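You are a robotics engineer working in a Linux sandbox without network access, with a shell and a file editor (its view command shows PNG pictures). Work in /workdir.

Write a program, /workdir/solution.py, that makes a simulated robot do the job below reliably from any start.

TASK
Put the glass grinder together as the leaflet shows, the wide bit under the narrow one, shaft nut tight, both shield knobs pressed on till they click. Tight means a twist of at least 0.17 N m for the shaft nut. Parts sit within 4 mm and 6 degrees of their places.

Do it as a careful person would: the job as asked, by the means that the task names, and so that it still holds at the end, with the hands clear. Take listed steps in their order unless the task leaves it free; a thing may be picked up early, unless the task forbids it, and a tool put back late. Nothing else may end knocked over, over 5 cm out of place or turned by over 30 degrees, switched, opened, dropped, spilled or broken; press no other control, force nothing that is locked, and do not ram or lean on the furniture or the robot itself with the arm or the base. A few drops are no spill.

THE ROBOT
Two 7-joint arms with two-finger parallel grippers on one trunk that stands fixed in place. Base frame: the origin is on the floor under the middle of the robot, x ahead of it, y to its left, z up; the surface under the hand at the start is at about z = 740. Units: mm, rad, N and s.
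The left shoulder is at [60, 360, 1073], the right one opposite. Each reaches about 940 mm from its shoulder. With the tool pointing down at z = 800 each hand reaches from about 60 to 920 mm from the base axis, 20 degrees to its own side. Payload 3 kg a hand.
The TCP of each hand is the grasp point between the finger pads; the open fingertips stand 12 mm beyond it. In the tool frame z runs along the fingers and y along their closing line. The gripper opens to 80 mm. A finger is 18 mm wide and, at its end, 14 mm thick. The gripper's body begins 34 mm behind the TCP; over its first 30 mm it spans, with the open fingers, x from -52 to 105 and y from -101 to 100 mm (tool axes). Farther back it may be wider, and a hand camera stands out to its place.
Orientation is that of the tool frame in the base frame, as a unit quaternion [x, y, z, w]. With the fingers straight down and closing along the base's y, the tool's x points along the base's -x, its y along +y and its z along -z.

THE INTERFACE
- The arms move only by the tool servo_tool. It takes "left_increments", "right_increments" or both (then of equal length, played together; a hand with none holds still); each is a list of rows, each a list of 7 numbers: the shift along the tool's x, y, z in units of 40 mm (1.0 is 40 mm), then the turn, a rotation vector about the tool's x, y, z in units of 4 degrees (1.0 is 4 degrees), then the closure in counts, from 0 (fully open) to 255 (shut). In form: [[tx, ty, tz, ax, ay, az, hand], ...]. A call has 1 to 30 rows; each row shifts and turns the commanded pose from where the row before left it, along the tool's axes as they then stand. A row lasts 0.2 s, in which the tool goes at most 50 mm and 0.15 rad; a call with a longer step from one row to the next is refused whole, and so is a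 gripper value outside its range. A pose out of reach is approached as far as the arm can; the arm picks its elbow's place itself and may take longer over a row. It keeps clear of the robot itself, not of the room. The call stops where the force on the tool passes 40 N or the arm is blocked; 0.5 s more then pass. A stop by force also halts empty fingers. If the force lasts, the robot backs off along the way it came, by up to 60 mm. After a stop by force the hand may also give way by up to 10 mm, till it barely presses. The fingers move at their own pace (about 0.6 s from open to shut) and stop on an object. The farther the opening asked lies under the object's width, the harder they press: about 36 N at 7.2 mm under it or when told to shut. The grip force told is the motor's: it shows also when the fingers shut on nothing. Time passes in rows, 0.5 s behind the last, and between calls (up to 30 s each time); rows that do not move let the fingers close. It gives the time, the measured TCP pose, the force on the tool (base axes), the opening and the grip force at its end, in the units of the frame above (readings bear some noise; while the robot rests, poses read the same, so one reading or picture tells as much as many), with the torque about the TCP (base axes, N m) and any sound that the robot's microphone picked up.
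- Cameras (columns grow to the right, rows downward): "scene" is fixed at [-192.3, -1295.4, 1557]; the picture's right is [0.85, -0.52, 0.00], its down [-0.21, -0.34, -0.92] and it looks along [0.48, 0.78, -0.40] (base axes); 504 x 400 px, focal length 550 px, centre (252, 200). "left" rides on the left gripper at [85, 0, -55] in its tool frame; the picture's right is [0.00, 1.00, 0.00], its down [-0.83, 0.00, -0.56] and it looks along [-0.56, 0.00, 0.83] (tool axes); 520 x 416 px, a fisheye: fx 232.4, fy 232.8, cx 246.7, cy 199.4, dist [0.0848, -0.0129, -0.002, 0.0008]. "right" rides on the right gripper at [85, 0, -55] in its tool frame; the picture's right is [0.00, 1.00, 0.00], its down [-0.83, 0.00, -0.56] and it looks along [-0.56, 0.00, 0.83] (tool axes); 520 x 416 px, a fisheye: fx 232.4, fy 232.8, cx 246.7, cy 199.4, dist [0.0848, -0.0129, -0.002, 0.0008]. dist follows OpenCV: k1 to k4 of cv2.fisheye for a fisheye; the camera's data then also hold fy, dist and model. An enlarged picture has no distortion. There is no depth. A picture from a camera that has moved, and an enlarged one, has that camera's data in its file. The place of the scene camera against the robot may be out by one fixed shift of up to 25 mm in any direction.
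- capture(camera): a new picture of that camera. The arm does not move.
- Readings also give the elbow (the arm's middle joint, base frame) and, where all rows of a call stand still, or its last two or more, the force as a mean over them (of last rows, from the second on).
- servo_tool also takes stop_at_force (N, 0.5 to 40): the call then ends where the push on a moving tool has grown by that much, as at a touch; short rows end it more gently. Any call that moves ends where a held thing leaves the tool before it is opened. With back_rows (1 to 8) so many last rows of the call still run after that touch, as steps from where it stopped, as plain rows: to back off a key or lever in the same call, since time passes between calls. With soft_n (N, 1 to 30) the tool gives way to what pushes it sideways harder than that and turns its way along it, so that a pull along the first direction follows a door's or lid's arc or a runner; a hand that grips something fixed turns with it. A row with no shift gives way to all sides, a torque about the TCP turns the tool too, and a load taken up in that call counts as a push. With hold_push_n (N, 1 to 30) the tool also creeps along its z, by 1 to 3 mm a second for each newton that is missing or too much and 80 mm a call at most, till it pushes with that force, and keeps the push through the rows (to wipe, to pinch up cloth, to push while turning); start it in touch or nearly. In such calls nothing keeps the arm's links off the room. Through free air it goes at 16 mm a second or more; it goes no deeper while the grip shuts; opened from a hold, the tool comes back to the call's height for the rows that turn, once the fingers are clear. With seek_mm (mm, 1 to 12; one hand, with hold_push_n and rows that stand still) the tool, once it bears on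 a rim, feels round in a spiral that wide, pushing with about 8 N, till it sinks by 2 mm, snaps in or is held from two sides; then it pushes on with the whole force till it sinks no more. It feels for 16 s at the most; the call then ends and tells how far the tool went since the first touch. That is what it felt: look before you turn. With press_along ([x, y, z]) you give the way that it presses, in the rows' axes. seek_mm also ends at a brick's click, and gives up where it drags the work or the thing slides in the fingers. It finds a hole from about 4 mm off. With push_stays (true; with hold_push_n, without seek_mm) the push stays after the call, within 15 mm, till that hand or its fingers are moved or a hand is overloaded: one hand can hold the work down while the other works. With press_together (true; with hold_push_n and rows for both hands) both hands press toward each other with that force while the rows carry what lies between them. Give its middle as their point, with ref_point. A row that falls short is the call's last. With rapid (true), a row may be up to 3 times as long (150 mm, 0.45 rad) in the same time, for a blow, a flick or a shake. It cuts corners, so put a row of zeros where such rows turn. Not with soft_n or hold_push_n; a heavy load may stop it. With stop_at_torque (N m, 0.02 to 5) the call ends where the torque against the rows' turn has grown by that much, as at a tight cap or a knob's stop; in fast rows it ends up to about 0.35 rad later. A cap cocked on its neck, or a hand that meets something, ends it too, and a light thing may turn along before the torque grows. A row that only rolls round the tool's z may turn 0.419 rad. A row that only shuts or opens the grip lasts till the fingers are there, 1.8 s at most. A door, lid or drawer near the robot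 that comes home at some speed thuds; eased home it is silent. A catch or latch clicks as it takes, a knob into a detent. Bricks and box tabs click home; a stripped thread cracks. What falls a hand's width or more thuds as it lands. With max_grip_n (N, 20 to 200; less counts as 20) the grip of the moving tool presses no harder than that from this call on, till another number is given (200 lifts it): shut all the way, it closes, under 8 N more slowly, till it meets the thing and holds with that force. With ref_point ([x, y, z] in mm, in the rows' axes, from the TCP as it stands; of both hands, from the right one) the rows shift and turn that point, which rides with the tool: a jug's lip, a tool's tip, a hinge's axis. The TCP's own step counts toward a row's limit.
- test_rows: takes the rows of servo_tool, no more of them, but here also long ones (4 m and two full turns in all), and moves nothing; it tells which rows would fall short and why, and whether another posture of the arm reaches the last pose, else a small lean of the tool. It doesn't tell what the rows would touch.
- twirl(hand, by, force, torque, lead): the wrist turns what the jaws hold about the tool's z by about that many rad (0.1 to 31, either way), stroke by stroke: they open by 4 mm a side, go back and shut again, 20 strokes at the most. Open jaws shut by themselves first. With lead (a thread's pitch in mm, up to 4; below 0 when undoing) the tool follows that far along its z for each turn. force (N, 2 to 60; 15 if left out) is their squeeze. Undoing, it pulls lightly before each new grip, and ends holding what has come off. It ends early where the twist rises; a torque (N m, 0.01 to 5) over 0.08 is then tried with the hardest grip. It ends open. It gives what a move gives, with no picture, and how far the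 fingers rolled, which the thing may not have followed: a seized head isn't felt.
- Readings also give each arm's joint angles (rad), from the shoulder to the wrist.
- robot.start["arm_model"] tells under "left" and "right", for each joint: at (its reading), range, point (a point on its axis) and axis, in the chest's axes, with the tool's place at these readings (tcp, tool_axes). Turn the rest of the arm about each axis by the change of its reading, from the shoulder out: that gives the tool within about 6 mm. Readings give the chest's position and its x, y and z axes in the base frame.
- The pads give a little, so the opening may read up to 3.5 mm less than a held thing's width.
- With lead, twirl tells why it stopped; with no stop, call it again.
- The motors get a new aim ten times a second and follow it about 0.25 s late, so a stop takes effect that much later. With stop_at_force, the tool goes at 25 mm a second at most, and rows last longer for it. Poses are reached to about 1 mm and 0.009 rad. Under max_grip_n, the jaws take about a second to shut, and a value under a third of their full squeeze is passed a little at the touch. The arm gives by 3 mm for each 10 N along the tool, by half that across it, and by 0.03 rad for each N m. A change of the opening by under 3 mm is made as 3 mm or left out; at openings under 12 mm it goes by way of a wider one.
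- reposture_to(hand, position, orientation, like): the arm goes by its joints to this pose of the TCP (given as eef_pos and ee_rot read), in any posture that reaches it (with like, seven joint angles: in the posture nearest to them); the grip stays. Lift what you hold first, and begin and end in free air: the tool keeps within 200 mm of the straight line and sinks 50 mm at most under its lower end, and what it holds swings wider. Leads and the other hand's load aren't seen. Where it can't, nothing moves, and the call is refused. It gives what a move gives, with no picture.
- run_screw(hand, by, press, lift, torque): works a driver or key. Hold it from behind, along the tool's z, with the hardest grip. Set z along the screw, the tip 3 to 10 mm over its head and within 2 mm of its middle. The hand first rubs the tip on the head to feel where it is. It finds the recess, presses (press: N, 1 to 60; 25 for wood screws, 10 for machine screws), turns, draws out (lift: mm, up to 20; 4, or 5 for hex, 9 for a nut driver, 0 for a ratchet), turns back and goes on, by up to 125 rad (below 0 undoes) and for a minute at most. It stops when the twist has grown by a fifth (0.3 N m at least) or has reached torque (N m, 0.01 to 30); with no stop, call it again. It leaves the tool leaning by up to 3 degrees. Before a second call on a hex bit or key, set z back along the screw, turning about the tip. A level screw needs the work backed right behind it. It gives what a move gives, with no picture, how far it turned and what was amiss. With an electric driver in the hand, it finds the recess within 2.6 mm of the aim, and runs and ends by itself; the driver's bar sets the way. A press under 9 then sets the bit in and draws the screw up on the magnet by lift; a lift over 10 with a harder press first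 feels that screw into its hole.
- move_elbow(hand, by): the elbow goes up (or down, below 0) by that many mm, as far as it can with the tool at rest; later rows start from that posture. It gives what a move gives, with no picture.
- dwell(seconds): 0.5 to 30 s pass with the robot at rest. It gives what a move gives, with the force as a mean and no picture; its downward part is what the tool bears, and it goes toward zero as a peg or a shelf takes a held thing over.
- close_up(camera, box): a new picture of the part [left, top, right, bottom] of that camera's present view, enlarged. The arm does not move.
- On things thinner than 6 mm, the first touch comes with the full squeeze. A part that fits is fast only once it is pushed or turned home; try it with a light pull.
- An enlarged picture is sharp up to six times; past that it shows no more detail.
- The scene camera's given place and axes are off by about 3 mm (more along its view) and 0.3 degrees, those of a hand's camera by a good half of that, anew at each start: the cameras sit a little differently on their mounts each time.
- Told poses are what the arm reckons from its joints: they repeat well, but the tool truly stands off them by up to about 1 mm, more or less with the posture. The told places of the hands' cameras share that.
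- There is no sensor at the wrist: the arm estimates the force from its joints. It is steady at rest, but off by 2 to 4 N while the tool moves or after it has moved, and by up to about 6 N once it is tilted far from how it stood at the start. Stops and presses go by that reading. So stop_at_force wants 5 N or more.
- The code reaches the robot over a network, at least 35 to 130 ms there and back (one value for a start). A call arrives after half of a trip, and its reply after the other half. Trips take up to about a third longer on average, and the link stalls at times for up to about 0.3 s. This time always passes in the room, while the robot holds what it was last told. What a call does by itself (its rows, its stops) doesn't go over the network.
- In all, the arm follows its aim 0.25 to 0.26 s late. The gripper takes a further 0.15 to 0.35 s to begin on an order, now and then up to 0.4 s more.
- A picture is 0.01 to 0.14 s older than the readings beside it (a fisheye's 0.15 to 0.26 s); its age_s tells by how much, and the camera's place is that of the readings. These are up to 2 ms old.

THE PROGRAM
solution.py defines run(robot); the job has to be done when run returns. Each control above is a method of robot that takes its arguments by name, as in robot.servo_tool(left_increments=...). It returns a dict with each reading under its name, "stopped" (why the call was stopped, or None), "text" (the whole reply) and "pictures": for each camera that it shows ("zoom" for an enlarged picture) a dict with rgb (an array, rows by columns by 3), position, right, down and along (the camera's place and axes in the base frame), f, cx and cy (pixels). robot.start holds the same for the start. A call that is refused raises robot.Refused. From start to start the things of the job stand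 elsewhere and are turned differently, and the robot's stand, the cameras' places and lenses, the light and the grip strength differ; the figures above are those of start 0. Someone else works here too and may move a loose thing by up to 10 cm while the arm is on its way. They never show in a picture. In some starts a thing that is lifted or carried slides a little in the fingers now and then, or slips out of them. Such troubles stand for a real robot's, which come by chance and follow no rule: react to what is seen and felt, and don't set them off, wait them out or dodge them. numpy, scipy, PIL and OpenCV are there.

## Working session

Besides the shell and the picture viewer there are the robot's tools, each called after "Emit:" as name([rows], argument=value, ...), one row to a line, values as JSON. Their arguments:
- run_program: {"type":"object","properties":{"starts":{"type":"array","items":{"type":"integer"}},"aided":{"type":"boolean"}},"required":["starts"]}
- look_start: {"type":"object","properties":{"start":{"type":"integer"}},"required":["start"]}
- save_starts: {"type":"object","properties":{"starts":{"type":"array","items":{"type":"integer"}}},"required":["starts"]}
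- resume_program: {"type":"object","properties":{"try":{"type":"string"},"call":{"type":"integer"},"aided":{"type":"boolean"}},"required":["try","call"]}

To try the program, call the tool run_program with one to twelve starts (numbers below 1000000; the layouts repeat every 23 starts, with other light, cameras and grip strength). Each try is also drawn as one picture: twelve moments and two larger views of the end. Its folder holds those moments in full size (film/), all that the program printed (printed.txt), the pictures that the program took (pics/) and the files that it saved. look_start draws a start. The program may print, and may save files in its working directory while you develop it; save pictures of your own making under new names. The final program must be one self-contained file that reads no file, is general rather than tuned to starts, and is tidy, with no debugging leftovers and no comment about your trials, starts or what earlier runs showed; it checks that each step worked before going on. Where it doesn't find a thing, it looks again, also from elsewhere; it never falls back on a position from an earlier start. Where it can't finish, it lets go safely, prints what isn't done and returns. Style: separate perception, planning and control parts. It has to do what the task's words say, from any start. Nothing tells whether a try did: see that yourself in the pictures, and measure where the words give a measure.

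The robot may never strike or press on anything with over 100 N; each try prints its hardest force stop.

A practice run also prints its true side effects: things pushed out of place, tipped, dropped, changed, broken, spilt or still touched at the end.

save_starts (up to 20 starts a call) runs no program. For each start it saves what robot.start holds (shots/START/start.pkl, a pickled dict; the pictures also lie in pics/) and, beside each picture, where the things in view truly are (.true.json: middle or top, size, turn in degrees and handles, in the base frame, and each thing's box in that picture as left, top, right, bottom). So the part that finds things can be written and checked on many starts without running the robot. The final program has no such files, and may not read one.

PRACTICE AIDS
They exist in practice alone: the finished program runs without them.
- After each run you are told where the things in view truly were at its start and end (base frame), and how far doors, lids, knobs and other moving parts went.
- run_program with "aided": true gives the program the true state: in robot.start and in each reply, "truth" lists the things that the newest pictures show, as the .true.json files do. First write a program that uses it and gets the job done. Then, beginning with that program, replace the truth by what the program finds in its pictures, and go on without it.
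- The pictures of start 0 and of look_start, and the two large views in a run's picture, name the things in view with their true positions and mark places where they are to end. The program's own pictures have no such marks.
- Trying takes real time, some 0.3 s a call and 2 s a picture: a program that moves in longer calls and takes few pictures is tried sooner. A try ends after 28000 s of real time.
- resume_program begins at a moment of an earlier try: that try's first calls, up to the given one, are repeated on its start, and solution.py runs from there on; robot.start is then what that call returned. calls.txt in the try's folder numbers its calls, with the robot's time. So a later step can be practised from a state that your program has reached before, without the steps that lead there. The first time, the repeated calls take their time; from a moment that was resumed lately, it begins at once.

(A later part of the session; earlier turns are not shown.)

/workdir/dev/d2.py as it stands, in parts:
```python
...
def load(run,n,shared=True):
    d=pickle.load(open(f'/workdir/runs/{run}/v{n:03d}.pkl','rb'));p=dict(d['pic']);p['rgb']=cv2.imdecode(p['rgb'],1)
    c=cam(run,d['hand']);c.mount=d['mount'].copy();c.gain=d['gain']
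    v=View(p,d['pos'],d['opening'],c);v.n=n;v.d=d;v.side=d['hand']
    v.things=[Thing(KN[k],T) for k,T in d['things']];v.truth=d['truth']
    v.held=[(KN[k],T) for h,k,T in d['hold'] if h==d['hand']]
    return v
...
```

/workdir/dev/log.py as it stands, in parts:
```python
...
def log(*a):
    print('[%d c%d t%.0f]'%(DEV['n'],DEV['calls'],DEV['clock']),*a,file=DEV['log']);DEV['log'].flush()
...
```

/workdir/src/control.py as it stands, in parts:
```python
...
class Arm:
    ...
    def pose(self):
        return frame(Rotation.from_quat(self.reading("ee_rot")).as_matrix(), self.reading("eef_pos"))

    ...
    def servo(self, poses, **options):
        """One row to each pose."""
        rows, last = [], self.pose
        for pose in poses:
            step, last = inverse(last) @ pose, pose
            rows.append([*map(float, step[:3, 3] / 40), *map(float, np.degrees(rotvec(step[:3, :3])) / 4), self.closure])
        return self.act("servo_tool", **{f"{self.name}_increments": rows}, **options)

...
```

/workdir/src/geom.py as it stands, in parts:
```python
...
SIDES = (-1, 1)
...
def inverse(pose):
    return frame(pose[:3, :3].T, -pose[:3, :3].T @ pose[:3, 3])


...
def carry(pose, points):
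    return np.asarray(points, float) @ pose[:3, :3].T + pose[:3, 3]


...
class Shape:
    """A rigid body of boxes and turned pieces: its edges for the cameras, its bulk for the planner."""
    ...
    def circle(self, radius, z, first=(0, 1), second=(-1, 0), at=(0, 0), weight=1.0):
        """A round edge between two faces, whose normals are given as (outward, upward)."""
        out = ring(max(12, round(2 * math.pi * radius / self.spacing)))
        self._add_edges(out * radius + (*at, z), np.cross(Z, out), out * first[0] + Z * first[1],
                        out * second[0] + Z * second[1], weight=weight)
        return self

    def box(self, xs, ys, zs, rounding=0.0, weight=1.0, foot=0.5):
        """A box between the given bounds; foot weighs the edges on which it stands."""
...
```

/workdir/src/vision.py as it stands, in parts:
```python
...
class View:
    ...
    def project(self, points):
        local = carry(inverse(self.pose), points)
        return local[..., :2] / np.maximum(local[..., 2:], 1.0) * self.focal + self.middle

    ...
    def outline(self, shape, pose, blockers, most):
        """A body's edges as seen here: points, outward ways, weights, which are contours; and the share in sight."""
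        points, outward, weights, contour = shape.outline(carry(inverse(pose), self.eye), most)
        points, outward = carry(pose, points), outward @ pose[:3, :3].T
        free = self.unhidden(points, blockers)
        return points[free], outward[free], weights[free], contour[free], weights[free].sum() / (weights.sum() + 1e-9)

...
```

```bash
cd /workdir/dev; sed -n '/survey done/,$p' ../runs/030_start4/log.txt | grep -v '   grip' | sed "s/'press_along': \[[^]]*\]//; s/servo_tool//; s/tr(yaw [^)]*)//" | cut -c1-290
```

```text
[60 c209 t348] survey done cpu 12 real 227
[60 c209 t348] ===== water tray state00_209.pkl cpu 13 real 227
[60 c209 t348] route water tray [536. 438. 756.] ('0.8', 'left', '[466. 399. 762.] yaw -85 lean 15', 'direct [623. 168. 831.] yaw -94 lean 15') 1.4s
[61 c216 t363]    refit water tray [536.4 439.3 756.6] yaw 94.8 tilt 0.3 err [-0.6  0.3  1.6]  d [-0.1  0.9  0.8  0.1 -0.3 -0.1] s 0.72 [60]
[63 c231 t379]    held water tray d(tool) [ 0.2 -0.4  0.4  0.4  0.4 -0.2] err [-0.2  0.4  1. ]  s 0.58 [61, 62] 0.1s
[63 c231 t379] route water tray [535. 439. 803.] ('0.1', 'left', '[465. 400. 809.] yaw -85 lean 14', 'direct [623. 168. 831.] yaw -94 lean 14') 0.0s
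[64 c235 t386]    assembly d [-0.1  1.3 -0.6  0.  -0.2 -0. ] err [ 0.4  0.2 -0.6]  s 0.28 [63] 0.0s
[66 c237 t386]    held water tray d(tool) [-0.  -0.1  0.1  0.1  0.   0. ] err [0.3 0.8 2.1]  s 0.61 [64, 65] 0.1s
[68 c242 t393]    assembly d [ 0.1  0.2 -0.2  0.   0.  -0. ] err [ 0.4  0.4 -0.7]  s 0.32 [66, 67] 0.0s
[68 c242 t393]    held water tray d(tool) [-0.  -0.  -0.1  0.1 -0.   0. ] err [0.2 0.2 2.2]  s 0.62 [66, 67] 0.1s
[68 c251 t403]     left {'stop_at_force': 7.0} [623.0, 169.6, 832.8] F [-0.3, 2.1, 2.0] w 2.8 44.0 stopped in row 9 (left hand): the force on the tool changed by as much as was asked; the commanded pose now lies on the row's line, as far along as the tool got
[68 c251 t403]    lowered, left 2.9
[68 c252 t420]     left {'hold_push_n': 12.0, 'seek_mm': 3, } [622.4, 168.3, 832.6] F [4.4, 1.3, 5.7] w 2.8 44.1 the left tool went since the first touch: [-0.5, -1.2, -0.2]
[69 c256 t426]    refit water tray [697.9 196.5 826.3] yaw -93.4 tilt 2.0 err [-0.1  0.5  1.3]  d [ 0.7 -0.9 -1.9  0.  -0.9 -0.6] s 0.58 [68]
[69 c256 t426]    INSPECT True [0.6 2.  1.9] TRUE off [-0. -0.  0.] tilt 0
[69 c256 t426] ===== shaft seal state01_256.pkl cpu 15 real 299
[69 c256 t426] route shaft seal [465.  70. 743.] ('1.3', 'left', '[465.  70. 753.] yaw -83 lean 0', 'direct [698. 197. 863.] yaw -64 lean 0') 0.4s
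[70 c262 t433]    refit shaft seal [465.   70.9 744.7] yaw -22.5 tilt 0.2 err [-0.  -0.1  0.7]  d [-0.2  0.6  1.2 -0.2 -0.   0. ] s 0.87 [69]
[71 c276 t449]    held shaft seal d(tool) [-0.7 -0.4  0.4  0.1 -0.8  0. ] err [-0.2 -1.   0.1]  s 0.82 [70] 0.0s
[71 c276 t449] route shaft seal [465.  70. 791.] ('0.0', 'left', '[465.  71. 801.] yaw -82 lean 0', 'direct [698. 197. 863.] yaw -64 lean 1') 0.0s
[72 c279 t454]    assembly d [-0.8 -0.1  0.3 -0.1 -0.2 -0. ] err [-0.2  0.4  0.3]  s 0.52 [71] 0.0s
[73 c280 t454]    held shaft seal d(tool) [-0.3 -0.1  0.3 -0.  -0.5 -0. ] err [ 0.3 -0.7  0.8]  s 0.83 [72] 0.0s
[74 c284 t458]    assembly d [-0.9  0.8 -0.1 -0.1  0.   0.2] err [-1.1  1.2  0.2]  s 0.08 [73] 0.0s
[74 c284 t458]    held shaft seal d(tool) [-0.2  0.   0.1 -0.1 -0.4 -0. ] err [-0.5 -0.6  0.4]  s 0.83 [73] 0.0s
[74 c293 t468]     left {'stop_at_force': 7.0} [697.0, 198.2, 904.3] F [1.0, 0.6, 0.9] w 18.2 41.1 stopped in row 3 (left hand): the force on the tool changed by as much as was asked; the commanded pose now lies on the row's line, as far along as the tool got
[74 c293 t468]    lowered, left 39.6
[74 c294 t480]     left {'hold_push_n': 28, 'seek_mm': 3, } [698.2, 195.5, 856.3] F [-2.4, 0.4, 1.1] w 22.8 44.2 the left tool went since the first touch: [1.4, -2.6, -48.2]|stopped in row 2 (left hand): it sank and bears again, or is held from two sides; the commanded pose is now the meas
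[75 c298 t484]    refit shaft seal [697.8 195.6 846.5] yaw -93.7 tilt 0.8 err [-0.2 -0.4  0.5]  d [-0.5  1.2  0.7  0.1 -0.   0. ] s 0.80 [74]
[75 c298 t484]    INSPECT False [ 2.1 17.3  0.6] TRUE off [-0. -0. 17.] tilt 1
[75 c298 t484] regrip ('left', '[695. 199. 841.] yaw 131 lean 45') 11.5s
[76 c304 t509]    refit shaft seal [698.5 195.3 846.8] yaw -93.7 tilt 0.3 err [ 0.5 -0.7  0.8]  d [ 1.6 -2.2  0.3 -0.  -0.   0. ] s 0.68 [75]
[76 c316 t523]     left {'stop_at_force': 7.0} [697.0, 196.6, 857.8] F [0.8, 1.0, 0.2] w 22.0 40.4 stopped in row 2 (left hand): the force on the tool changed by as much as was asked; the commanded pose now lies on the row's line, as far along as the tool got
[76 c316 t523]    lowered, left 17.0
[76 c317 t530]     left {'hold_push_n': 28, 'seek_mm': 3, } [697.4, 196.3, 853.6] F [0.6, 1.3, 0.5] w 22.0 39.4 the left tool went since the first touch: [0.2, -0.2, -4.0]|stopped in row 2 (left hand): it sank and bears again, or is held from two sides; the commanded pose is now the measur
[76 c318 t540]     left {'hold_push_n': 28, 'seek_mm': 3, } [697.5, 196.8, 840.9] F [-2.8, 1.0, 0.1] w 21.3 36.9 the left tool went since the first touch: [0.1, 0.3, -12.8]|stopped in row 2 (left hand): it sank and bears again, or is held from two sides; the commanded pose is now the measu
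[77 c322 t544]    refit shaft seal [698.5 195.7 830.7] yaw -92.6 tilt 1.1 err [ 0.5 -0.3  0.7]  d [-0.6  0.6  1.4  0.2  0.1  0. ] s 0.73 [76]
[77 c322 t544]    INSPECT True [2.4 1.6 0.8] TRUE off [-0. -0.  1.] tilt 1
[77 c322 t544] ===== filler block state02_322.pkl cpu 27 real 407
[77 c322 t544] route filler block [ 471. -175.  752.] ('1.5', 'left', '[ 472. -174.  764.] yaw 41 lean 15', 'direct [671. 199. 839.] yaw 177 lean 15') 1.5s
[78 c327 t557]    refit filler block [ 470.9 -175.6  753.3] yaw 130.9 tilt 0.2 err [-0.1 -0.6  1.3]  d [ 0.3 -0.6  1.2 -0.2  0.3  0.3] s 0.98 [77]
[79 c338 t570]    held filler block d(tool) [-0.4 -0.4 -0.4  0.1  1.  -0.2] err [ 0.4 -0.4  1.2]  s 0.95 [78] 0.0s
[79 c338 t570] route filler block [ 471. -175.  800.] ('2.1', 'left', '[ 472. -174.  812.] yaw 41 lean 15', 'rest [380.   7. 764.] yaw 75 lean 14') 0.0s
[80 c342 t575]    held filler block d(tool) [ 0.3 -0.  -0.2 -0.3 -0.5 -0.1] err [ 0.7 -0.3  0.8]  s 0.94 [79] 0.0s
[80 c350 t585]     left {'stop_at_force': 7.0} [380.3, 6.8, 765.1] F [0.6, 2.0, 1.2] w 23.1 44.3 stopped in row 7 (left hand): the force on the tool changed by as much as was asked; the commanded pose now lies on the row's line, as far along as the tool got
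[80 c350 t585]    lowered, left 1.0
[80 c352 t588] route filler block [380.   5. 752.] ('1.5', 'left', '[381.   7. 765.] yaw 75 lean 15', 'direct [671. 199. 839.] yaw 177 lean 15') 1.0s
[81 c356 t593]    refit filler block [380.3   4.3 753.4] yaw 165.2 tilt 0.3 err [ 0.3 -0.7  1.4]  d [ 0.3 -0.7  0.9 -0.3  0.1  0.2] s 0.99 [80]
[82 c370 t608]    held filler block d(tool) [-1.1 -0.4 -0.3 -0.2  0.6 -0.2] err [-0.3 -0.5  1.1]  s 0.95 [81] 0.0s
[82 c370 t608] route filler block [381.   4. 800.] ('2.1', 'left', '[381.   6. 812.] yaw 75 lean 15', 'rest [380.   6. 765.] yaw 75 lean 14') 0.0s
[83 c373 t611]    held filler block d(tool) [ 0.1 -0.  -0.1 -0.4 -0.1 -0.1] err [ 0.3 -1.2  0.4]  s 0.96 [82] 0.0s
[83 c378 t618]    lowered, left 1.0
[83 c380 t621] route filler block [380.   5. 752.] ('1.5', 'left', '[381.   7. 765.] yaw 75 lean 15', 'direct [671. 199. 839.] yaw 177 lean 15') 1.0s
[84 c384 t625]    refit filler block [379.6   4.  753.2] yaw 164.8 tilt 0.3 err [-0.4 -1.   1.2]  d [-0.4 -1.   0.7 -0.2  0.1 -0.2] s 0.99 [83]
[85 c398 t641]    held filler block d(tool) [-1.2 -0.4 -0.3 -0.   0.6  0.1] err [ 0.1 -0.8  0.3]  s 0.95 [84] 0.0s
[85 c398 t641] route filler block [380.   4. 799.] ('2.1', 'left', '[380.   5. 812.] yaw 75 lean 15', 'rest [380.   6. 765.] yaw 75 lean 14') 0.0s
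[86 c401 t643]    held filler block d(tool) [ 0.2 -0.1 -0.2 -0.3 -0.  -0.1] err [ 0.7 -0.4  0.4]  s 0.96 [85] 0.0s
[86 c404 t649]     left {'stop_at_force': 7.0} [380.4, 6.7, 765.7] F [-0.8, 1.3, -0.5] w 23.1 43.8 stopped in row 7 (left hand): the force on the tool changed by as much as was asked; the commanded pose now lies on the row's line, as far along as the tool got
[86 c404 t649]    lowered, left 1.2
[86 c406 t652] route filler block [380.   5. 753.] ('1.5', 'left', '[381.   7. 765.] yaw 75 lean 15', 'direct [671. 199. 839.] yaw 177 lean 15') 1.0s
[87 c410 t656]    refit filler block [380.3   5.5 753.5] yaw 165.0 tilt 0.3 err [ 0.3 -0.5  1.5]  d [ 0.3  0.5  1.  -0.3  0.1 -0. ] s 0.99 [86]
[88 c424 t672]    held filler block d(tool) [-0.1 -0.4 -0.2  0.2  0.4 -0.2] err [ 0.8 -0.6  0.7]  s 0.95 [87] 0.0s
[88 c424 t672] route filler block [381.   5. 800.] ('1.1', 'left', '[381.   8. 812.] yaw 75 lean 15', 'direct [671. 198. 839.] yaw 177 lean 15') 0.0s
[90 c431 t688]    assembly d [-0.4 -0.3 -1.2  0.5 -0.2  0.1] err [-1.2  0.6 -1.2]  s 0.42 [88, 89] 0.0s
[91 c432 t688]    held filler block d(tool) [-0.  -0.1 -0.1 -0.3  0.   0. ] err [0.1 0.2 1.2]  s 0.94 [90] 0.0s
[92 c436 t692]    assembly d [ 0.1 -0.2  0.2 -0.1  0.1  0. ] err [-1.   0.5 -1. ]  s 0.07 [91] 0.0s
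[92 c436 t692]    held filler block d(tool) [ 0.4  0.  -0.2  0.  -0.  -0.1] err [ 0.8 -0.1  1.1]  s 0.92 [91] 0.0s
[92 c444 t701]     left {'stop_at_force': 7.0} [672.7, 197.1, 839.3] F [-0.3, 1.1, 1.3] w 23.1 44.1 stopped in row 6 (left hand): the force on the tool changed by as much as was asked; the commanded pose now lies on the row's line, as far along as the tool got
[92 c444 t701]    lowered, left 2.2
[92 c445 t719]     left {'hold_push_n': 12.0, 'seek_mm': 3, } [675.1, 198.3, 839.5] F [-8.4, 1.2, 10.7] w 23.1 44.3 the left tool went since the first touch: [2.0, 1.5, 0.1]
[93 c449 t723]    refit filler block [677.3 198.6 827.8] yaw -92.6 tilt 0.3 err [0.3 0.6 1.8]  d [-0.1  0.  -0.1  0.2 -0.3 -0. ] s 0.84 [92]
[93 c449 t723]    INSPECT True [3.8 2.3 0.8] TRUE off [ 2.  0. -0.] tilt 0
[93 c449 t723] ===== wick sponge state03_449.pkl cpu 33 real 552
[93 c449 t723] route wick sponge [527. 115. 761.] ('0.8', 'left', '[525. 113. 774.] yaw -131 lean 15', 'direct [722. 195. 847.] yaw -3 lean 15') 1.8s
[94 c454 t734]    refit wick sponge [526.9 115.6 761.8] yaw 139.5 tilt 0.4 err [-0.1  0.6  0.8]  d [ 0.2  0.8  1.2  0.3 -0.2  0.7] s 0.98 [93]
[95 c468 t750]    held wick sponge d(tool) [-12.9  -0.1   8.3   0.8  17.1   0.4] err [ -6.7  -7.  -10.7]  s 0.88 [94] 0.0s
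[95 c468 t750] route wick sponge [520. 108. 797.] ('0.2', 'left', '[526. 114. 822.] yaw -130 lean 15', 'direct [734. 195. 855.] yaw 177 lean 2') 0.0s
[97 c473 t758]    assembly d [ 1.7 -0.3  1.2 -0.2  0.3 -0.2] err [0.8 0.6 1.2]  s 0.51 [95, 96] 0.0s
[98 c474 t758]    held wick sponge d(tool) [ 0.1 -0.1 -0.  -0.2  0.4  0.4] err [-12.3   0.9  -6.8]  s 0.86 [97] 0.0s
[99 c478 t763]    assembly d [-0.7 -0.4 -0.7  0.  -0.4 -0.1] err [0.1 0.2 0.5]  s 0.00 [98] 0.0s
[99 c478 t763]    held wick sponge d(tool) [-0.1  0.1  0.1  0.2  0.  -0.2] err [-13.    0.7  -6.7]  s 0.90 [98] 0.0s
[99 c483 t769]    lowered, left -1.5
[100 c487 t773]    refit wick sponge [718.8 195.1 834.7] yaw -92.9 tilt 0.8 err [-34.2   2.1   2.7]  d [-1.   0.4  0.5  0.7 -0.2  0.5] s 0.09 [99]
[100 c487 t773]    INSPECT True [ 1.8 -0.9  1.1] TRUE off [32. -2. -3.] tilt 56
[100 c487 t773] ===== wide bit state04_487.pkl cpu 35 real 593
[100 c487 t773] route wide bit [765. -15. 752.] ('3.3', 'left', '[764. -16. 766.] yaw -139 lean 15', 'direct [697. 197. 860.] yaw 176 lean 15') 2.6s
[101 c492 t782]    refit wide bit [764.6 -14.4 753.6] yaw -4.8 tilt 0.2 err [-0.4  0.6  1.6]  d [-0.1  0.8  1.5 -0.   0.1 -0.4] s 0.80 [100]
[102 c506 t798]    held wide bit d(tool) [ 1.8 -0.5 -0.3  0.2  0.  -0. ] err [0.4 1.  1.6]  s 0.93 [101] 0.0s
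[102 c506 t798] route wide bit [765. -14. 802.] ('0.7', 'left', '[764. -16. 815.] yaw -140 lean 15', 'direct [696. 196. 859.] yaw 176 lean 15') 0.0s
[103 c509 t802]    assembly d [ 0.1 -0.2  0.4 -0.1 -0.3 -0. ] err [ 0.3 -0.2  0.4]  s 0.62 [102] 0.0s
[104 c510 t802]    held wide bit d(tool) [ 0.1 -0.  -0.1 -0.  -0.1 -0. ] err [0.6 0.5 1.8]  s 0.44 [103] 0.0s
[105 c514 t807]    assembly d [-0.1  0.2 -0.2  0.2 -0.  -0.4] err [ 0.2 -0.   0.2]  s 0.03 [104] 0.0s
[105 c514 t807]    held wide bit d(tool) [ 0.1  0.  -0.1 -0.   0.   0. ] err [1.7 0.8 2. ]  s 0.49 [104] 0.0s
[105 c518 t815]     left {'stop_at_force': 7.0} [696.3, 196.1, 861.5] F [4.2, 1.2, 0.3] w 24.5 44.2 stopped in row 8 (left hand): the force on the tool changed by as much as was asked; the commanded pose now lies on the row's line, as far along as the tool got
[105 c518 t815]    lowered, left 2.6
[105 c519 t820]     left {'hold_push_n': 12.0, 'seek_mm': 3, } [696.8, 196.0, 861.4] F [-0.8, -1.1, 1.3] w 24.5 44.4 the left tool went since the first touch: [0.4, 0.0, -0.1]|stopped in row 2 (left hand): it sank and bears again, or is held from two sides; the commanded pose is now the me
[106 c523 t824]    refit wide bit [699.4 196.  848.7] yaw -94.7 tilt 0.2 err [1.4 0.  2.7]  d [ 0.1 -0.2  0.4 -0.2  0.1  0. ] s 0.84 [105]
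[106 c523 t824]    INSPECT True [1.5 3.  0.5] TRUE off [-0. -0.  0.] tilt 0
[106 c523 t824] ===== narrow bit state05_523.pkl cpu 38 real 640
[106 c523 t824] route narrow bit [665. -88. 764.] ('2.5', 'left', '[665. -86. 776.] yaw -105 lean 30', 'direct [699. 197. 881.] yaw -154 lean 30') 7.7s
[107 c528 t842]    refit narrow bit [664.7 -86.6 764.6] yaw 0.2 tilt 0.0 err [-0.3  0.4  0.6]  d [0.  1.  1.  0.  0.1 0. ] s 0.94 [106]
[108 c542 t858]    held narrow bit d(tool) [ 0.1 -0.3 -0.6  0.2 -0.2 -0. ] err [-0.1  0.8  1.2]  s 0.82 [107] 0.0s
[108 c542 t858] route narrow bit [664. -86. 812.] ('0.9', 'left', '[664. -85. 824.] yaw -105 lean 30', 'direct [698. 197. 880.] yaw -64 lean 30') 0.0s
[110 c546 t863]    assembly d [-0.4  0.1 -0.5 -0.3 -0.5  0.2] err [ 0.1  0.1 -0.5]  s 0.34 [108, 109] 0.1s
[111 c547 t863]    held narrow bit d(tool) [ 0.1 -0.2  0.  -0.1  0.3  0.1] err [-0.2  0.2  1.2]  s 0.65 [110] 0.0s
[112 c551 t868]    assembly d [-1.  -0.5 -0.2 -0.1  0.5  0.2] err [-0.9 -0.4 -0.7]  s 0.06 [111] 0.0s
[112 c551 t868]    held narrow bit d(tool) [ 0.1 -0.  -0.  -0.1  0.1  0.1] err [-0.7  0.4  0.7]  s 0.68 [111] 0.0s
[112 c559 t878]    lowered, left 2.1
[112 c560 t883]     left {'hold_push_n': 12.0, 'seek_mm': 3, } [697.6, 197.3, 881.0] F [-0.6, 1.2, 0.1] w 15.7 44.2 the left tool went since the first touch: [0.6, 0.0, 0.0]|stopped in row 2 (left hand): it sank and bears again, or is held from two sides; the commanded pose is now the meas
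[113 c564 t887]    refit narrow bit [697.5 196.3 869.2] yaw -93.4 tilt 0.3 err [-0.5  0.3  1.2]  d [-0.1  0.2  0.1  0.2  0.1  0. ] s 0.76 [112]
[113 c564 t887]    INSPECT True [0.4 1.9 0.4] TRUE off [-0. -0.  0.] tilt 0
[113 c564 t887] ===== shaft nut state06_564.pkl cpu 46 real 694
[113 c564 t887] route shaft nut [472. 127. 745.] ('1.0', 'left', '[472. 127. 754.] yaw -112 lean 0', 'direct [697. 196. 892.] yaw -109 lean 0') 0.3s
[114 c569 t895]    refit shaft nut [472.5 127.6 746.4] yaw -21.5 tilt 0.1  d [ 0.1  0.5  1.2  0.  -0.   0.2] s 0.79 [113]
[115 c582 t910]    held shaft nut d(tool) [-0.3 -0.4 -0.5  0.2  0.5  0. ]  s 0.80 [114] 0.0s
[115 c582 t910] route shaft nut [472. 128. 794.] ('0.0', 'left', '[472. 128. 802.] yaw -112 lean 0', 'direct [698. 197. 892.] yaw -94 lean 1') 0.0s
[116 c585 t915]    assembly d [ 0.6  0.7  0.8 -0.3 -0.4 -0. ] err [-0.3 -0.1  0.8]  s 0.75 [115] 0.0s
[117 c586 t915]    held shaft nut d(tool) [ 0.1  0.  -0.1  0.   0.2 -0. ]  s 0.72 [116] 0.0s
[118 c590 t919]    assembly d [-0.8  1.7  0.  -0.  -0.1  0.7] err [-1.   1.7  0.8]  s 0.00 [117] 0.0s
[118 c590 t919]    held shaft nut d(tool) [ 0.1 -0.  -0.  -0.1 -0.   0. ]  s 0.75 [117] 0.0s
[118 c598 t928]     left {'stop_at_force': 7.0} [697.7, 196.8, 901.1] F [1.8, -1.3, 0.2] w 22.4 43.9 stopped in row 6 (left hand): the force on the tool changed by as much as was asked; the commanded pose now lies on the row's line, as far along as the tool got
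[118 c598 t928]    lowered, left 0.2
[118 c599 t992]    twirl left {'hand': 'left', 'by': 31, 'force': 15, 'torque': 0.25, 'lead': 1.25} [697.7, 196.7, 897.8] F [0.5, 0.8, 1.1] w 35.7 0.2 fingers rolled: 18.151|strokes: 7
[118 c600 t1054]    twirl left {'hand': 'left', 'by': 31, 'force': 15, 'torque': 0.25, 'lead': 1.25} [698.0, 196.2, 894.2] F [0.2, 1.5, 0.0] w 35.7 0.1 fingers rolled: 15.708|strokes: 6
[118 c601 t1089]    twirl left {'hand': 'left', 'by': 31, 'force': 15, 'torque': 0.25, 'lead': 1.25} [697.5, 197.2, 893.6] F [-0.2, 1.7, 0.8] w 36.0 0.2 fingers rolled: 3.892|strokes: 4|stopped: the twist at the wrist rose to the torque asked for
[119 c605 t1093]    refit shaft nut [696.8 196.6 886.3] yaw -59.1 tilt 1.0  d [-0.3 -0.1  0.8  0.5 -0.2 -0.1] s 0.77 [118]
[119 c605 t1093]    INSPECT True [1.8 1.5 1.3] 
[119 c605 t1093] ===== work grid state07_605.pkl cpu 47 real 985
[119 c605 t1093] route work grid [887. 535. 749.] None 1.1s
[119 c605 t1093] route work grid [714. 425. 749.] ('1.5', 'left', '[763. 407. 762.] yaw -75 lean 15', 'direct [730. 284. 856.] yaw -3 lean 15') 0.2s
[120 c610 t1101]    refit work grid [714.2 426.2 750.6] yaw 15.3 tilt 0.3 err [0.2 0.2 2.6]  d [ 0.3  0.9  1.5 -0.   0.8 -0. ] s 0.92 [119]
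[121 c624 t1117]    held work grid d(tool) [ 0.2 -0.6  0.3  0.3 -0.1 -0.3] err [-0.2 -0.2  2.2]  s 0.86 [120] 0.1s
[121 c624 t1117] route work grid [714. 427. 797.] ('0.3', 'left', '[763. 408. 810.] yaw -75 lean 15', 'direct [731. 284. 856.] yaw -3 lean 15') 0.0s
[122 c628 t1125]    assembly d [-0.3 -0.1 -0.2  0.1 -0.3  0. ] err [-0.7  1.1 -0.2]  s 0.27 [121] 0.0s
[123 c629 t1125]    held work grid d(tool) [-0.1 -0.1  0.3  0.1  0.1  0. ] err [-0.4 -0.3  2.3]  s 0.70 [122] 0.1s
[124 c633 t1130]    assembly d [-0.5 -0.8  0.5 -0.2  0.   0.1] err [-1.2  0.4  0.3]  s 0.25 [123] 0.0s
[124 c633 t1130]    held work grid d(tool) [ 0.1 -0.4 -1.5  1.9 -0.3  0.4] err [-0.  -0.6  1.6]  s 0.81 [123] 0.1s
[124 c641 t1139]     left {'stop_at_force': 7.0} [730.8, 282.6, 863.2] F [1.0, 0.9, 3.2] w 3.5 43.6 stopped in row 6 (left hand): the force on the tool changed by as much as was asked; the commanded pose now lies on the row's line, as far along as the tool got
[124 c641 t1139]    lowered, left 7.1
[124 c642 t1148]     left {'hold_push_n': 12.0, 'seek_mm': 3, } [734.2, 282.6, 859.1] F [-0.7, 1.7, 3.2] w 3.8 44.2 the left tool went since the first touch: [3.8, -0.1, -4.3]|stopped in row 2 (left hand): it sank and bears again, or is held from two sides; the commanded pose is now the me
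[124 c643 t1164]     left {'hold_push_n': 12.0, 'seek_mm': 3, } [734.1, 284.4, 857.8] F [1.6, -1.2, 5.4] w 3.5 43.7 the left tool went since the first touch: [-0.2, 1.7, -0.9]
[124 c643 t1164] MISHAP the work grid does not go into its seat
[124 c644 t1167] route work grid [699. 245. 884.] ('0.2', 'left', '[733. 286. 895.] yaw -5 lean 17', 'direct [730. 282. 856.] yaw -3 lean 15') 0.0s
[125 c647 t1169]    assembly d [ 0.6 -0.3 -1.3 -0.   0.  -0.6] err [-0.2 -0.1 -1.3]  s 0.44 [124] 0.0s
[126 c648 t1169]    held work grid d(tool) [-0.3 -0.   2.  -0.4 -2.6 -0.2] err [ 0.  -0.7  2.2]  s 0.67 [125] 0.1s
[127 c652 t1175]    assembly d [-0.7 -0.5  0.5 -0.   0.1 -0.3] err [-0.9 -0.6 -0.7]  s 0.39 [126] 0.0s
[127 c652 t1175]    held work grid d(tool) [ 0.2 -0.2 -1.5  1.9 -0.4  0.7] err [-0.2 -0.2  1.6]  s 0.81 [126] 0.1s
[127 c660 t1183]     left {'stop_at_force': 7.0} [733.2, 280.8, 863.0] F [-0.5, 2.0, 3.3] w 3.5 44.1 stopped in row 5 (left hand): the force on the tool changed by as much as was asked; the commanded pose now lies on the row's line, as far along as the tool got
[127 c660 t1183]    lowered, left 7.9
[127 c661 t1187]     left {'hold_push_n': 12.0, 'seek_mm': 3, } [735.0, 282.7, 859.3] F [-0.8, 1.3, 4.2] w 3.8 44.0 the left tool went since the first touch: [2.2, 1.9, -3.9]|stopped in row 2 (left hand): it sank and bears again, or is held from two sides; the commanded pose is now the mea
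[127 c662 t1205]     left {'hold_push_n': 12.0, 'seek_mm': 3, } [734.9, 282.3, 857.9] F [0.1, -1.2, 0.2] w 3.1 44.2 the left tool went since the first touch: [-0.3, 0.3, 0.1]
[127 c663 t1222]     left {'hold_push_n': 12.0, 'seek_mm': 3, } [733.6, 281.0, 856.9] F [0.5, 0.4, 8.6] w 3.1 44.0 the left tool went since the first touch: [-1.7, -1.4, -0.5]
[128 c667 t1226]    refit work grid [699.  240.3 844.6] yaw 86.5 tilt 0.6 err [ 0.  -0.7  2.6]  d [-0.2 -0.6  1.4 -0.5  0.6  0.6] s 0.74 [127]
[128 c667 t1226]    INSPECT True [0.2 2.9 0.5] TRUE off [-1. -0. -0.] tilt 0
[128 c667 t1226] ===== work grid state08_667.pkl cpu 50 real 1259
[128 c667 t1226] route work grid [887. 535. 749.] None 0.6s
[128 c667 t1226] MISHAP no hand can bring the work grid to its seat
[128 c668 t1229] route work grid [887. 535. 749.] None 0.4s
[128 c668 t1229] MISHAP no hand can bring the work grid to its seat
[128 c669 t1232] route work grid [887. 535. 749.] None 0.4s
[128 c669 t1232] MISHAP no hand can bring the work grid to its seat
[128 c671 t1238] END cpu 51 real 1266
```

```bash
cd /workdir/dev; cat > lg.sh <<'E'
#!/bin/sh
# lg.sh run from-pattern [to-pattern]
sed -n "/${2:-survey done}/,${3:+/$3/}${3:-\$}p" /workdir/runs/$1/log.txt 2>/dev/null >/tmp/lg.txt || true
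if [ -n "$3" ]; then sed -n "/$2/,/$3/p" /workdir/runs/$1/log.txt > /tmp/lg.txt; fi
grep -v '   grip' /tmp/lg.txt | sed "s/'press_along': \[[^]]*\]//; s/servo_tool//; s/tr(yaw [^)]*)//; s/; the commanded pose.*//; s/the force on the tool changed by as much as was asked/force/; s/stopped in row \([0-9]*\) ([a-z]* hand)/stop \1/; s/the [a-z]* tool went since the first touch/went/; s/it sank and bears again, or is held from two sides/sank/; s/{'stop_at_force': \([0-9.]*\)}/f\1/; s/'hold_push_n'/push/; s/ 0\.[01]s$//; s/   */ /g; s/\[ /[/g" | cut -c1-${W:-250}
E
chmod +x lg.sh; ./lg.sh 030_start16 | head -70; ./lg.sh 030_start12 | tail -12
```

```text
[62 c225 t382] survey done cpu 13 real 243
[62 c225 t382] ===== water tray state00_225.pkl cpu 14 real 243
[62 c225 t382] route water tray [503. 451. 755.] ('0.7', 'left', '[475. 527. 762.] yaw -136 lean 15', 'direct [543. 214. 830.] yaw -89 lean 15') 1.2s
[63 c231 t395] refit water tray [503.1 451.4 756.6] yaw 44.1 tilt 0.6 err [0.1 1.4 1.6] d [0.2 0.4 1.3 -0.5 -0.1 -0.1] s 0.40 [62]
[64 c240 t406] held water tray d(tool) [-0. -0.2 0.6 0.5 0.1 -0.1] err [1. 1.2 1.3] s 0.37 [63]
[64 c240 t406] route water tray [503. 451. 802.] ('0.2', 'left', '[476. 527. 809.] yaw -136 lean 16', 'direct [543. 214. 830.] yaw -89 lean 15')
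[65 c245 t414] assembly d [0.2 0.4 -1. 0.1 0.5 -0.1] err [0.3 1.3 -1. ] s 0.46 [64]
[66 c246 t414] held water tray d(tool) [-0.1 0.1 0.4 0.3 -0. 0.1] err [-0.4 1.1 1.8] s 0.32 [65]
[67 c250 t420] assembly d [0.4 -0.4 0.4 0.1 -0.1 -0. ] err [0.7 0.8 -0.5] s 0.32 [66]
[67 c250 t420] held water tray d(tool) [-0.1 -0.1 -0.1 0.3 -0.3 -0.3] err [-0. 1.2 1.9] s 0.26 [66]
[67 c258 t429] left f7.0 [543.9, 214.7, 846.2] F [-1.1, 1.7, 2.8] w 2.8 27.2 stop 2: force
[67 c258 t429] lowered, left 15.7
[67 c259 t432] left {push: 12.0, 'seek_mm': 3, } [542.9, 216.0, 836.0] F [-1.0, 0.6, 4.0] w 3.0 27.5 went: [-1.2, 1.1, -9.9]|stop 2: sank
[67 c259 t432] MISHAP the water tray does not go into its seat
[67 c260 t435] route water tray [616. 183. 876.] ('0.1', 'left', '[543. 216. 874.] yaw -91 lean 18', 'direct [544. 215. 830.] yaw -89 lean 15')
[68 c264 t440] assembly d [-0. 0.4 -0.4 -0.1 0.2 0.1] err [0.2 1.5 -0.4] s 0.41 [67]
[69 c265 t440] held water tray d(tool) [-0.3 -0.1 0. 0.4 -0.6 0.2] err [-0.3 1. 0.1] s 0.29 [68]
[70 c269 t446] assembly d [0. -0.6 0.6 0.1 -0.1 -0.1] err [0.2 0.9 0.3] s 0.25 [69]
[70 c269 t446] held water tray d(tool) [-0.2 -0. -0.8 -0.1 -0.9 -0.2] err [-0.9 1.4 1.6] s 0.28 [69]
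[70 c277 t454] left f7.0 [543.5, 214.3, 846.0] F [-2.1, 1.5, 0.2] w 2.8 27.6 stop 2: force
[70 c277 t454] lowered, left 15.7
[70 c278 t458] left {push: 12.0, 'seek_mm': 3, } [542.7, 215.4, 832.1] F [-1.2, 1.2, 1.1] w 2.8 27.5 went: [-0.6, 0.6, -12.9]|stop 2: sank
[70 c279 t474] left {push: 12.0, 'seek_mm': 3, } [540.2, 216.1, 831.2] F [8.3, -14.6, 2.6] w 2.9 26.9 went: [-2.5, 0.7, -0.7]
[71 c283 t479] refit water tray [614. 185.6 827. ] yaw -88.9 tilt 2.0 err [-1. 2.6 2. ] d [-0.5 0.8 -0.9 0.3 0.8 -0.6] s 0.29 [70]
[71 c283 t479] INSPECT True [4.2 1.7 2.1] TRUE off [-1. 1. 0.] tilt 0
[71 c283 t479] ===== shaft seal state01_283.pkl cpu 16 real 338
[71 c283 t479] route shaft seal [781. -267. 744.] ('1.5', 'right', '[781. -267. 754.] yaw 60 lean 0', 'direct [617. 183. 864.] yaw 61 lean 0') 0.4s
[72 c288 t490] refit shaft seal [781.3 -266.8 744. ] yaw -0.3 tilt 0.1 err [0.3 0.2 0. ] d [0. 0. -0.1 0. -0. 0.1] s 0.89 [71]
[72 c296 t499] right f15.0 [781.2, -266.5, 755.0] F [0.2, -0.1, -0.4] w 19.4 19.6 stop 1: the held thing left the tool
[72 c296 t499] MISHAP the shaft seal is caught
[72 c297 t501] route shaft seal [781. -267. 785.] ('0.3', 'right', '[781. -267. 795.] yaw 60 lean 0', 'direct [617. 183. 864.] yaw 91 lean 0')
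[73 c301 t509] assembly d [-1.2 0.1 -1.2 -0. -0.3 0.2] err [-0.1 1. -1.2] s 0.57 [72]
[74 c302 t509] held shaft seal d(tool) [-4.4 -0. 3.9 0.4 -3.3 0. ] err [0.1 4.6 -4.2] s 0.82 [73]
[75 c306 t513] assembly d [0.2 -2.8 -0. 0.2 0. -0. ] err [0.1 -1.7 -1.2] s 0.08 [74]
[75 c306 t513] held shaft seal d(tool) [-0.1 -0. 0. 0. -0. 0. ] err [-0.2 4.3 -3.4] s 0.83 [74]
[75 c312 t520] right f7.0 [616.2, 176.6, 904.2] F [-0.7, -0.9, 0.0] w 19.0 26.3 stop 4: force
[75 c312 t520] lowered, left 37.5
[75 c313 t533] right {push: 28, 'seek_mm': 3, } [616.0, 182.9, 855.8] F [-1.1, -0.5, 0.6] w 21.4 27.1 went: [-0.2, 6.1, -48.3]|stop 2: sank
[75 c313 t533] MISHAP the shaft seal does not go into its seat
[75 c314 t536] right f20 [615.6, 182.5, 882.1] F [-0.1, -0.8, -1.7] w 7.7 27.0 stop 6: the held thing left the tool
[75 c314 t536] route shaft seal [616. 186. 868.] ('0.3', 'right', '[616. 182. 882.] yaw 91 lean 3', 'direct [620. 180. 867.] yaw -179 lean 4')
[75 c315 t537] right {} [616.1, 182.5, 936.8] F [0.9, -2.1, -0.2] w 0.0 18.2 stop 5: the held thing left the tool
[75 c315 t537] MISHAP the right arm did not get through: stop 5: the held thing left the tool
[75 c318 t546] END cpu 16 real 402
[77 c302 t500] assembly d [-0.9 -0.9 -0.1 0. -0. 0.2] err [-0.8 -0.2 0.4] s 0.05 [76]
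[77 c302 t500] held shaft seal d(tool) [-0.3 -0. 0.2 -0. -0.3 -0. ] err [-0.1 0.7 0.4] s 0.85 [76]
[77 c308 t508] left f7.0 [676.7, 293.3, 903.8] F [-0.1, 0.5, -0.2] w 21.2 34.2 stop 4: force
[77 c308 t508] lowered, left 38.7
[77 c309 t515] left {push: 28, 'seek_mm': 3, } [678.4, 293.7, 855.6] F [-0.8, -0.3, 2.2] w 21.2 33.9 went: [1.1, 0.5, -46.4]|stop 2: sank
[78 c313 t520] refit shaft seal [679.9 293.8 846. ] yaw -2.3 tilt 1.1 err [-0.1 -0.2 1. ] d [-1.1 -0.2 1. 0.3 -0.6 -0. ] s 0.70 [77]
[78 c313 t520] INSPECT False [0.9 16.5 1.5] TRUE off [0. -0. 16.] tilt 0
[78 c313 t520] regrip None 11.4s
[78 c313 t520] MISHAP no hand can get at the shaft seal
[78 c314 t534] regrip None 11.5s
[78 c314 t534] MISHAP no hand can get at the shaft seal
[78 c317 t552] END cpu 47 real 392
```

```bash
cd /workdir/dev; python3 d2.py 030_start4 3 520 66 73 91 94 104 117
```

```text
(no output)
```

View /tmp/m.png

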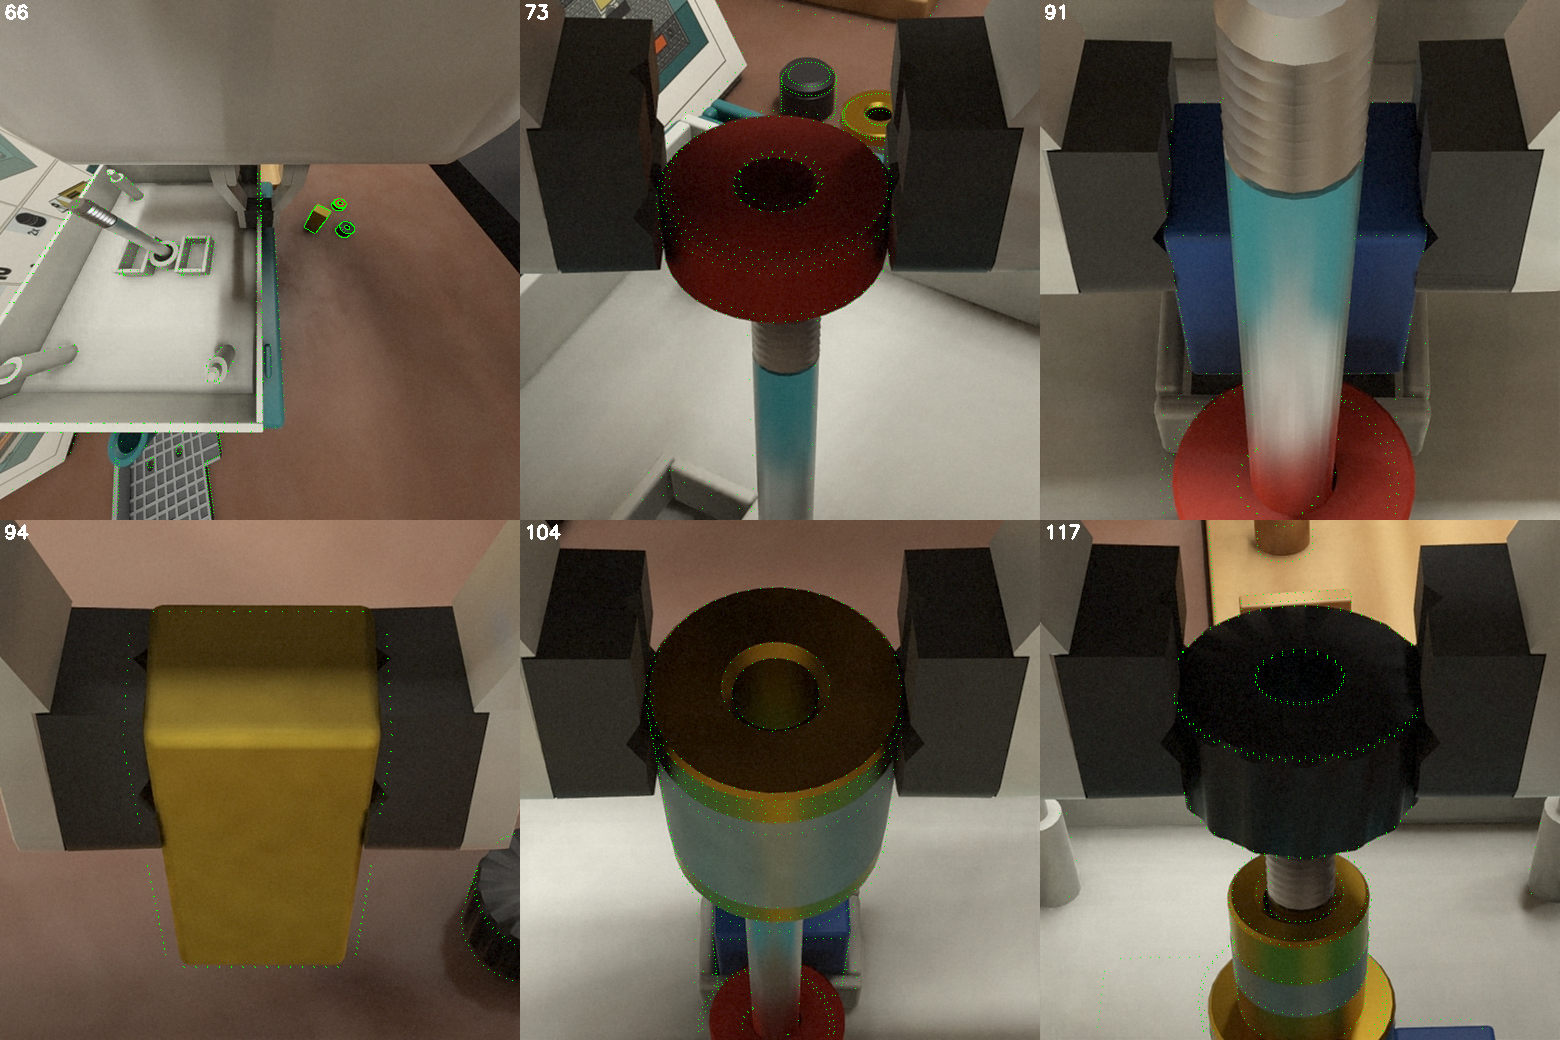

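```bash
cd /workdir/dev; grep -h '   grip' ../runs/030_start16/log.txt ../runs/030_start12/log.txt | tr '\n' ';' | sed 's/  */ /g'; echo; grep '   grip' ../runs/030_start4/log.txt | sed -n '5,8p;20,40p' | tr '\n' ';' | sed 's/  */ /g'; echo; sed -n '288,298p' ../runs/030_start16/calls.txt | cut -c1-200; grep -h calib ../runs/030_start*/log.txt; grep -h 'refit \(shield post\|wide guard\|narrow guard\)' ../runs/030_start*/log.txt | cut -c1-190
```

```text
[63 c236 t402] grip 2.8 27.2;[63 c238 t405] grip 2.8 26.8;[65 c245 t414] grip 2.8 27.0;[67 c250 t420] grip 2.8 26.6;[68 c264 t440] grip 2.8 27.0;[70 c269 t446] grip 2.8 27.1;[72 c295 t498] grip 19.6 19.7;[73 c301 t509] grip 19.4 19.1;[75 c306 t513] grip 19.4 19.6;[67 c250 t431] grip 2.8 34.4;[67 c252 t434] grip 2.8 34.0;[69 c258 t442] grip 2.8 33.8;[71 c263 t449] grip 2.8 33.3;[73 c290 t486] grip 22.6 3.3;[73 c292 t489] grip 22.6 3.0;[75 c297 t496] grip 22.6 3.5;[77 c302 t500] grip 22.6 3.1;
[70 c272 t445] grip 22.8 4.8;[70 c274 t448] grip 22.8 4.9;[72 c279 t454] grip 22.8 4.4;[74 c284 t458] grip 22.8 5.0;[87 c422 t671] grip 23.1 44.5;[90 c431 t688] grip 23.1 44.2;[92 c436 t692] grip 23.1 43.3;[94 c464 t746] grip 21.0 2.8;[94 c466 t748] grip 21.0 3.7;[97 c473 t758] grip 21.0 3.9;[99 c478 t763] grip 21.0 3.2;[101 c502 t794] grip 24.5 44.3;[101 c504 t796] grip 24.5 44.0;[103 c509 t802] grip 24.5 43.7;[105 c514 t807] grip 24.5 44.1;[107 c538 t854] grip 15.7 44.2;[107 c540 t857] grip 15.7 44.1;[110 c546 t863] grip 15.7 44.1;[112 c551 t868] grip 15.7 43.7;[114 c578 t906] grip 22.4 44.0;[114 c580 t909] grip 22.4 43.9;[116 c585 t915] grip 22.4 43.8;[118 c590 t919] grip 22.4 44.2;[120 c620 t1112] grip 3.1 44.2;[120 c622 t1116] grip 3.1 44.4;
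288 489.9 s close_up
289 491.3 s servo_tool
290 493.3 s servo_tool
291 494.5 s servo_tool
292 495.6 s dwell
293 496.4 s servo_tool
294 497.5 s dwell
295 498.5 s servo_tool
296 499.0 s servo_tool
297 501.2 s servo_tool
298 506.2 s servo_tool
[23 c74 t110] calib [ 0.11  2.19 -1.63 -0.06  0.09 -0.08] housing [680.1 299.5 815.2] yaw -2.7 tilt 0.2 err [0.1 0.5 0.2] tr(yaw -3.0 tilt 0) 0.4s
[28 c95 t152] calib [ 0.72 -0.37 -1.59  0.01  0.05 -0.01] board [615.    5.3 754.6] yaw 0.2 tilt 0.1  0.4s
[23 c76 t112] calib [ 2.27 -0.08 -0.77  0.09  0.09  0.03] housing [621.8 182.6 814.3] yaw -89.2 tilt 0.2 err [-0.2  0.6 -0.7] tr(yaw -89.0 tilt 0) 0.4s
[28 c97 t155] calib [-2.28  0.99  0.3  -0.15  0.06  0.17] board [598.6 -94.7 754. ] yaw 1.5 tilt 0.0  0.4s
[23 c75 t108] calib [ 2.27 -0.99 -2.91  0.02 -0.12  0.01] housing [703.3 195.  815.2] yaw -93.8 tilt 0.2 err [ 0.3 -1.   0.2] tr(yaw -94.0 tilt 0) 0.4s
[28 c96 t150] calib [ 1.77 -2.05 -1.26  0.18  0.12  0.1 ] board [624.7 -94.7 753.2] yaw 1.3 tilt 0.1  0.4s
[28 c95 t152]    refit shield post [675.  -29.5 817.7] yaw 0.3 tilt 0.1 err [-0.   0.5 -0.3] tr(yaw -90.0 tilt 0) d [ 0.1 -0.  -0.7 -0.1 -0.   0.2] s 0.28 [23, 24, 25, 26, 27]
[28 c95 t152]    refit shield post [675.  -84.3 817.8] yaw 0.3 tilt 0.3 err [ 0.   0.7 -0.2] tr(yaw -90.0 tilt 0) d [ 0.   0.1 -0.6 -0.3  0.   0.1] s 0.28 [23, 24, 25, 26, 27]
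[31 c105 t168]    refit wide guard [823.  -85.7 795. ] yaw 6.3 tilt 0.3 err [ 1.  -0.7  1. ] tr(yaw 6.0 tilt 2) d [-0.   0.   0.2  0.3  0.1 -0. ] s 0.42 [28, 29, 30]
[31 c105 t168]    refit narrow guard [818.1 -40.5 794.8] yaw 6.4 tilt 0.9 err [ 1.1 -0.5  0.8] tr(yaw 6.0 tilt 2) d [-0.   0.6  0.   0.9  0.1  0. ] s 0.36 [28, 29, 30]
[31 c105 t168]    refit narrow guard [812.9   4.4 794.3] yaw 6.4 tilt 0.4 err [ 0.9 -0.6  0.3] tr(yaw 6.0 tilt 2) d [-0.3  0.7 -0.5 -0.  -0.3  0. ] s 0.56 [28, 29, 30]
[28 c97 t155]    refit shield post [ 659.1 -128.4  817.2] yaw 1.5 tilt 0.1 err [ 0.1 -0.4 -0.8] tr(yaw -89.0 tilt 0) d [ 0.1 -0.1 -0.6 -0.2 -0.   0. ] s 0.31 [23, 24, 25, 26, 27]
[28 c97 t155]    refit shield post [ 660.5 -183.3  817.1] yaw 1.3 tilt 0.4 err [-0.5 -0.3 -0.9] tr(yaw -89.0 tilt 0) d [ 0.  -0.  -0.6 -0.4  0.1 -0.1] s 0.28 [23, 24, 25, 26, 27]
[31 c109 t179]    refit wide guard [ 815.8 -184.3  794.7] yaw 0.1 tilt 0.2 err [ 0.8 -1.3  0.7] tr(yaw 0.0 tilt 2) d [ 0.  -0.1  0.1  0.2  0.2  0. ] s 0.56 [28, 29, 30]
[31 c109 t179]    refit narrow guard [ 815.6 -138.7  794.1] yaw 0.3 tilt 0.2 err [ 0.6 -0.7  0.1] tr(yaw 0.0 tilt 2) d [-0.1  0.6 -0.4  0.3  0.1  0.2] s 0.48 [28, 29, 30]
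[31 c109 t179]    refit narrow guard [815.7 -93.5 792.7] yaw -0.5 tilt 1.6 err [ 0.7 -0.5 -1.3] tr(yaw 0.0 tilt 2) d [ 0.1  0.8 -1.7 -1.5 -0.1 -0.5] s 0.63 [28, 29, 30]
[28 c96 t150]    refit shield post [ 685.4 -128.1  816.4] yaw 1.4 tilt 0.1 err [-0.6 -0.1 -1.6] tr(yaw -89.0 tilt 0) d [ 0.1 -0.1 -0.6  0.1 -0.2  0. ] s 0.30 [23, 24, 25, 26, 27]
[28 c96 t150]    refit shield post [ 686.7 -182.8  816.7] yaw 1.3 tilt 0.1 err [-0.3  0.2 -1.3] tr(yaw -89.0 tilt 0) d [ 0.1  0.2 -0.4  0.  -0.2 -0. ] s 0.28 [23, 24, 25, 26, 27]
[31 c109 t173]    refit wide guard [ 842.3 -215.5  792.5] yaw 4.1 tilt 0.5 err [ 1.3 -1.5 -1.5] tr(yaw 4.0 tilt 2) d [ 0.8 -0.2 -0.1 -0.   0.2 -0.2] s 0.54 [28, 29, 30]
[31 c109 t173]    refit narrow guard [ 838.4 -169.9  792.1] yaw 4.5 tilt 0.8 err [ 0.4 -0.9 -1.9] tr(yaw 4.0 tilt 2) d [ 0.3  0.5 -0.1  0.4  0.7  0.2] s 0.46 [28, 29, 30]
[31 c109 t173]    refit narrow guard [ 834.4 -125.   791.8] yaw 3.9 tilt 0.3 err [-0.6 -1.  -2.2] tr(yaw 4.0 tilt 2) d [-0.4  0.5 -0.2  0.2  0.1 -0.4] s 0.63 [28, 29, 30]
```

```bash
cd /workdir/dev; cat > t18.py <<'E'
from d2 import *
def fingers(opening,half=9,thick=14,z0=-6,z1=12):
    s=Shape(1.0)
    for a in SIDES: s.box((-half,half),(a*opening/2,a*(opening/2+thick)),(z0,z1),foot=1)
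    return s
ims=[]
for run,n in (('026_start0',73),('029_start0',74)):
    v=load(run,n);op=v.d['opening'];print(op)
    im=cv2.resize((255*(v.rgb[:,:,::-1]/255.)**.5).astype(np.uint8),None,fx=3,fy=3,interpolation=cv2.INTER_CUBIC)
    P=carry(v.tool,fingers(op).outline(carry(inverse(v.tool),v.eye),2000)[0])
    for a,b in (v.project(P)+0.5)*3: cv2.circle(im,(int(a),int(b)),1,(0,255,0),-1)
    ims.append(im[::-1,::-1][400:1100])
cv2.imwrite('/tmp/m.png',np.vstack(ims))
E
python3 t18.py
```

```text
32.6
33.3
```

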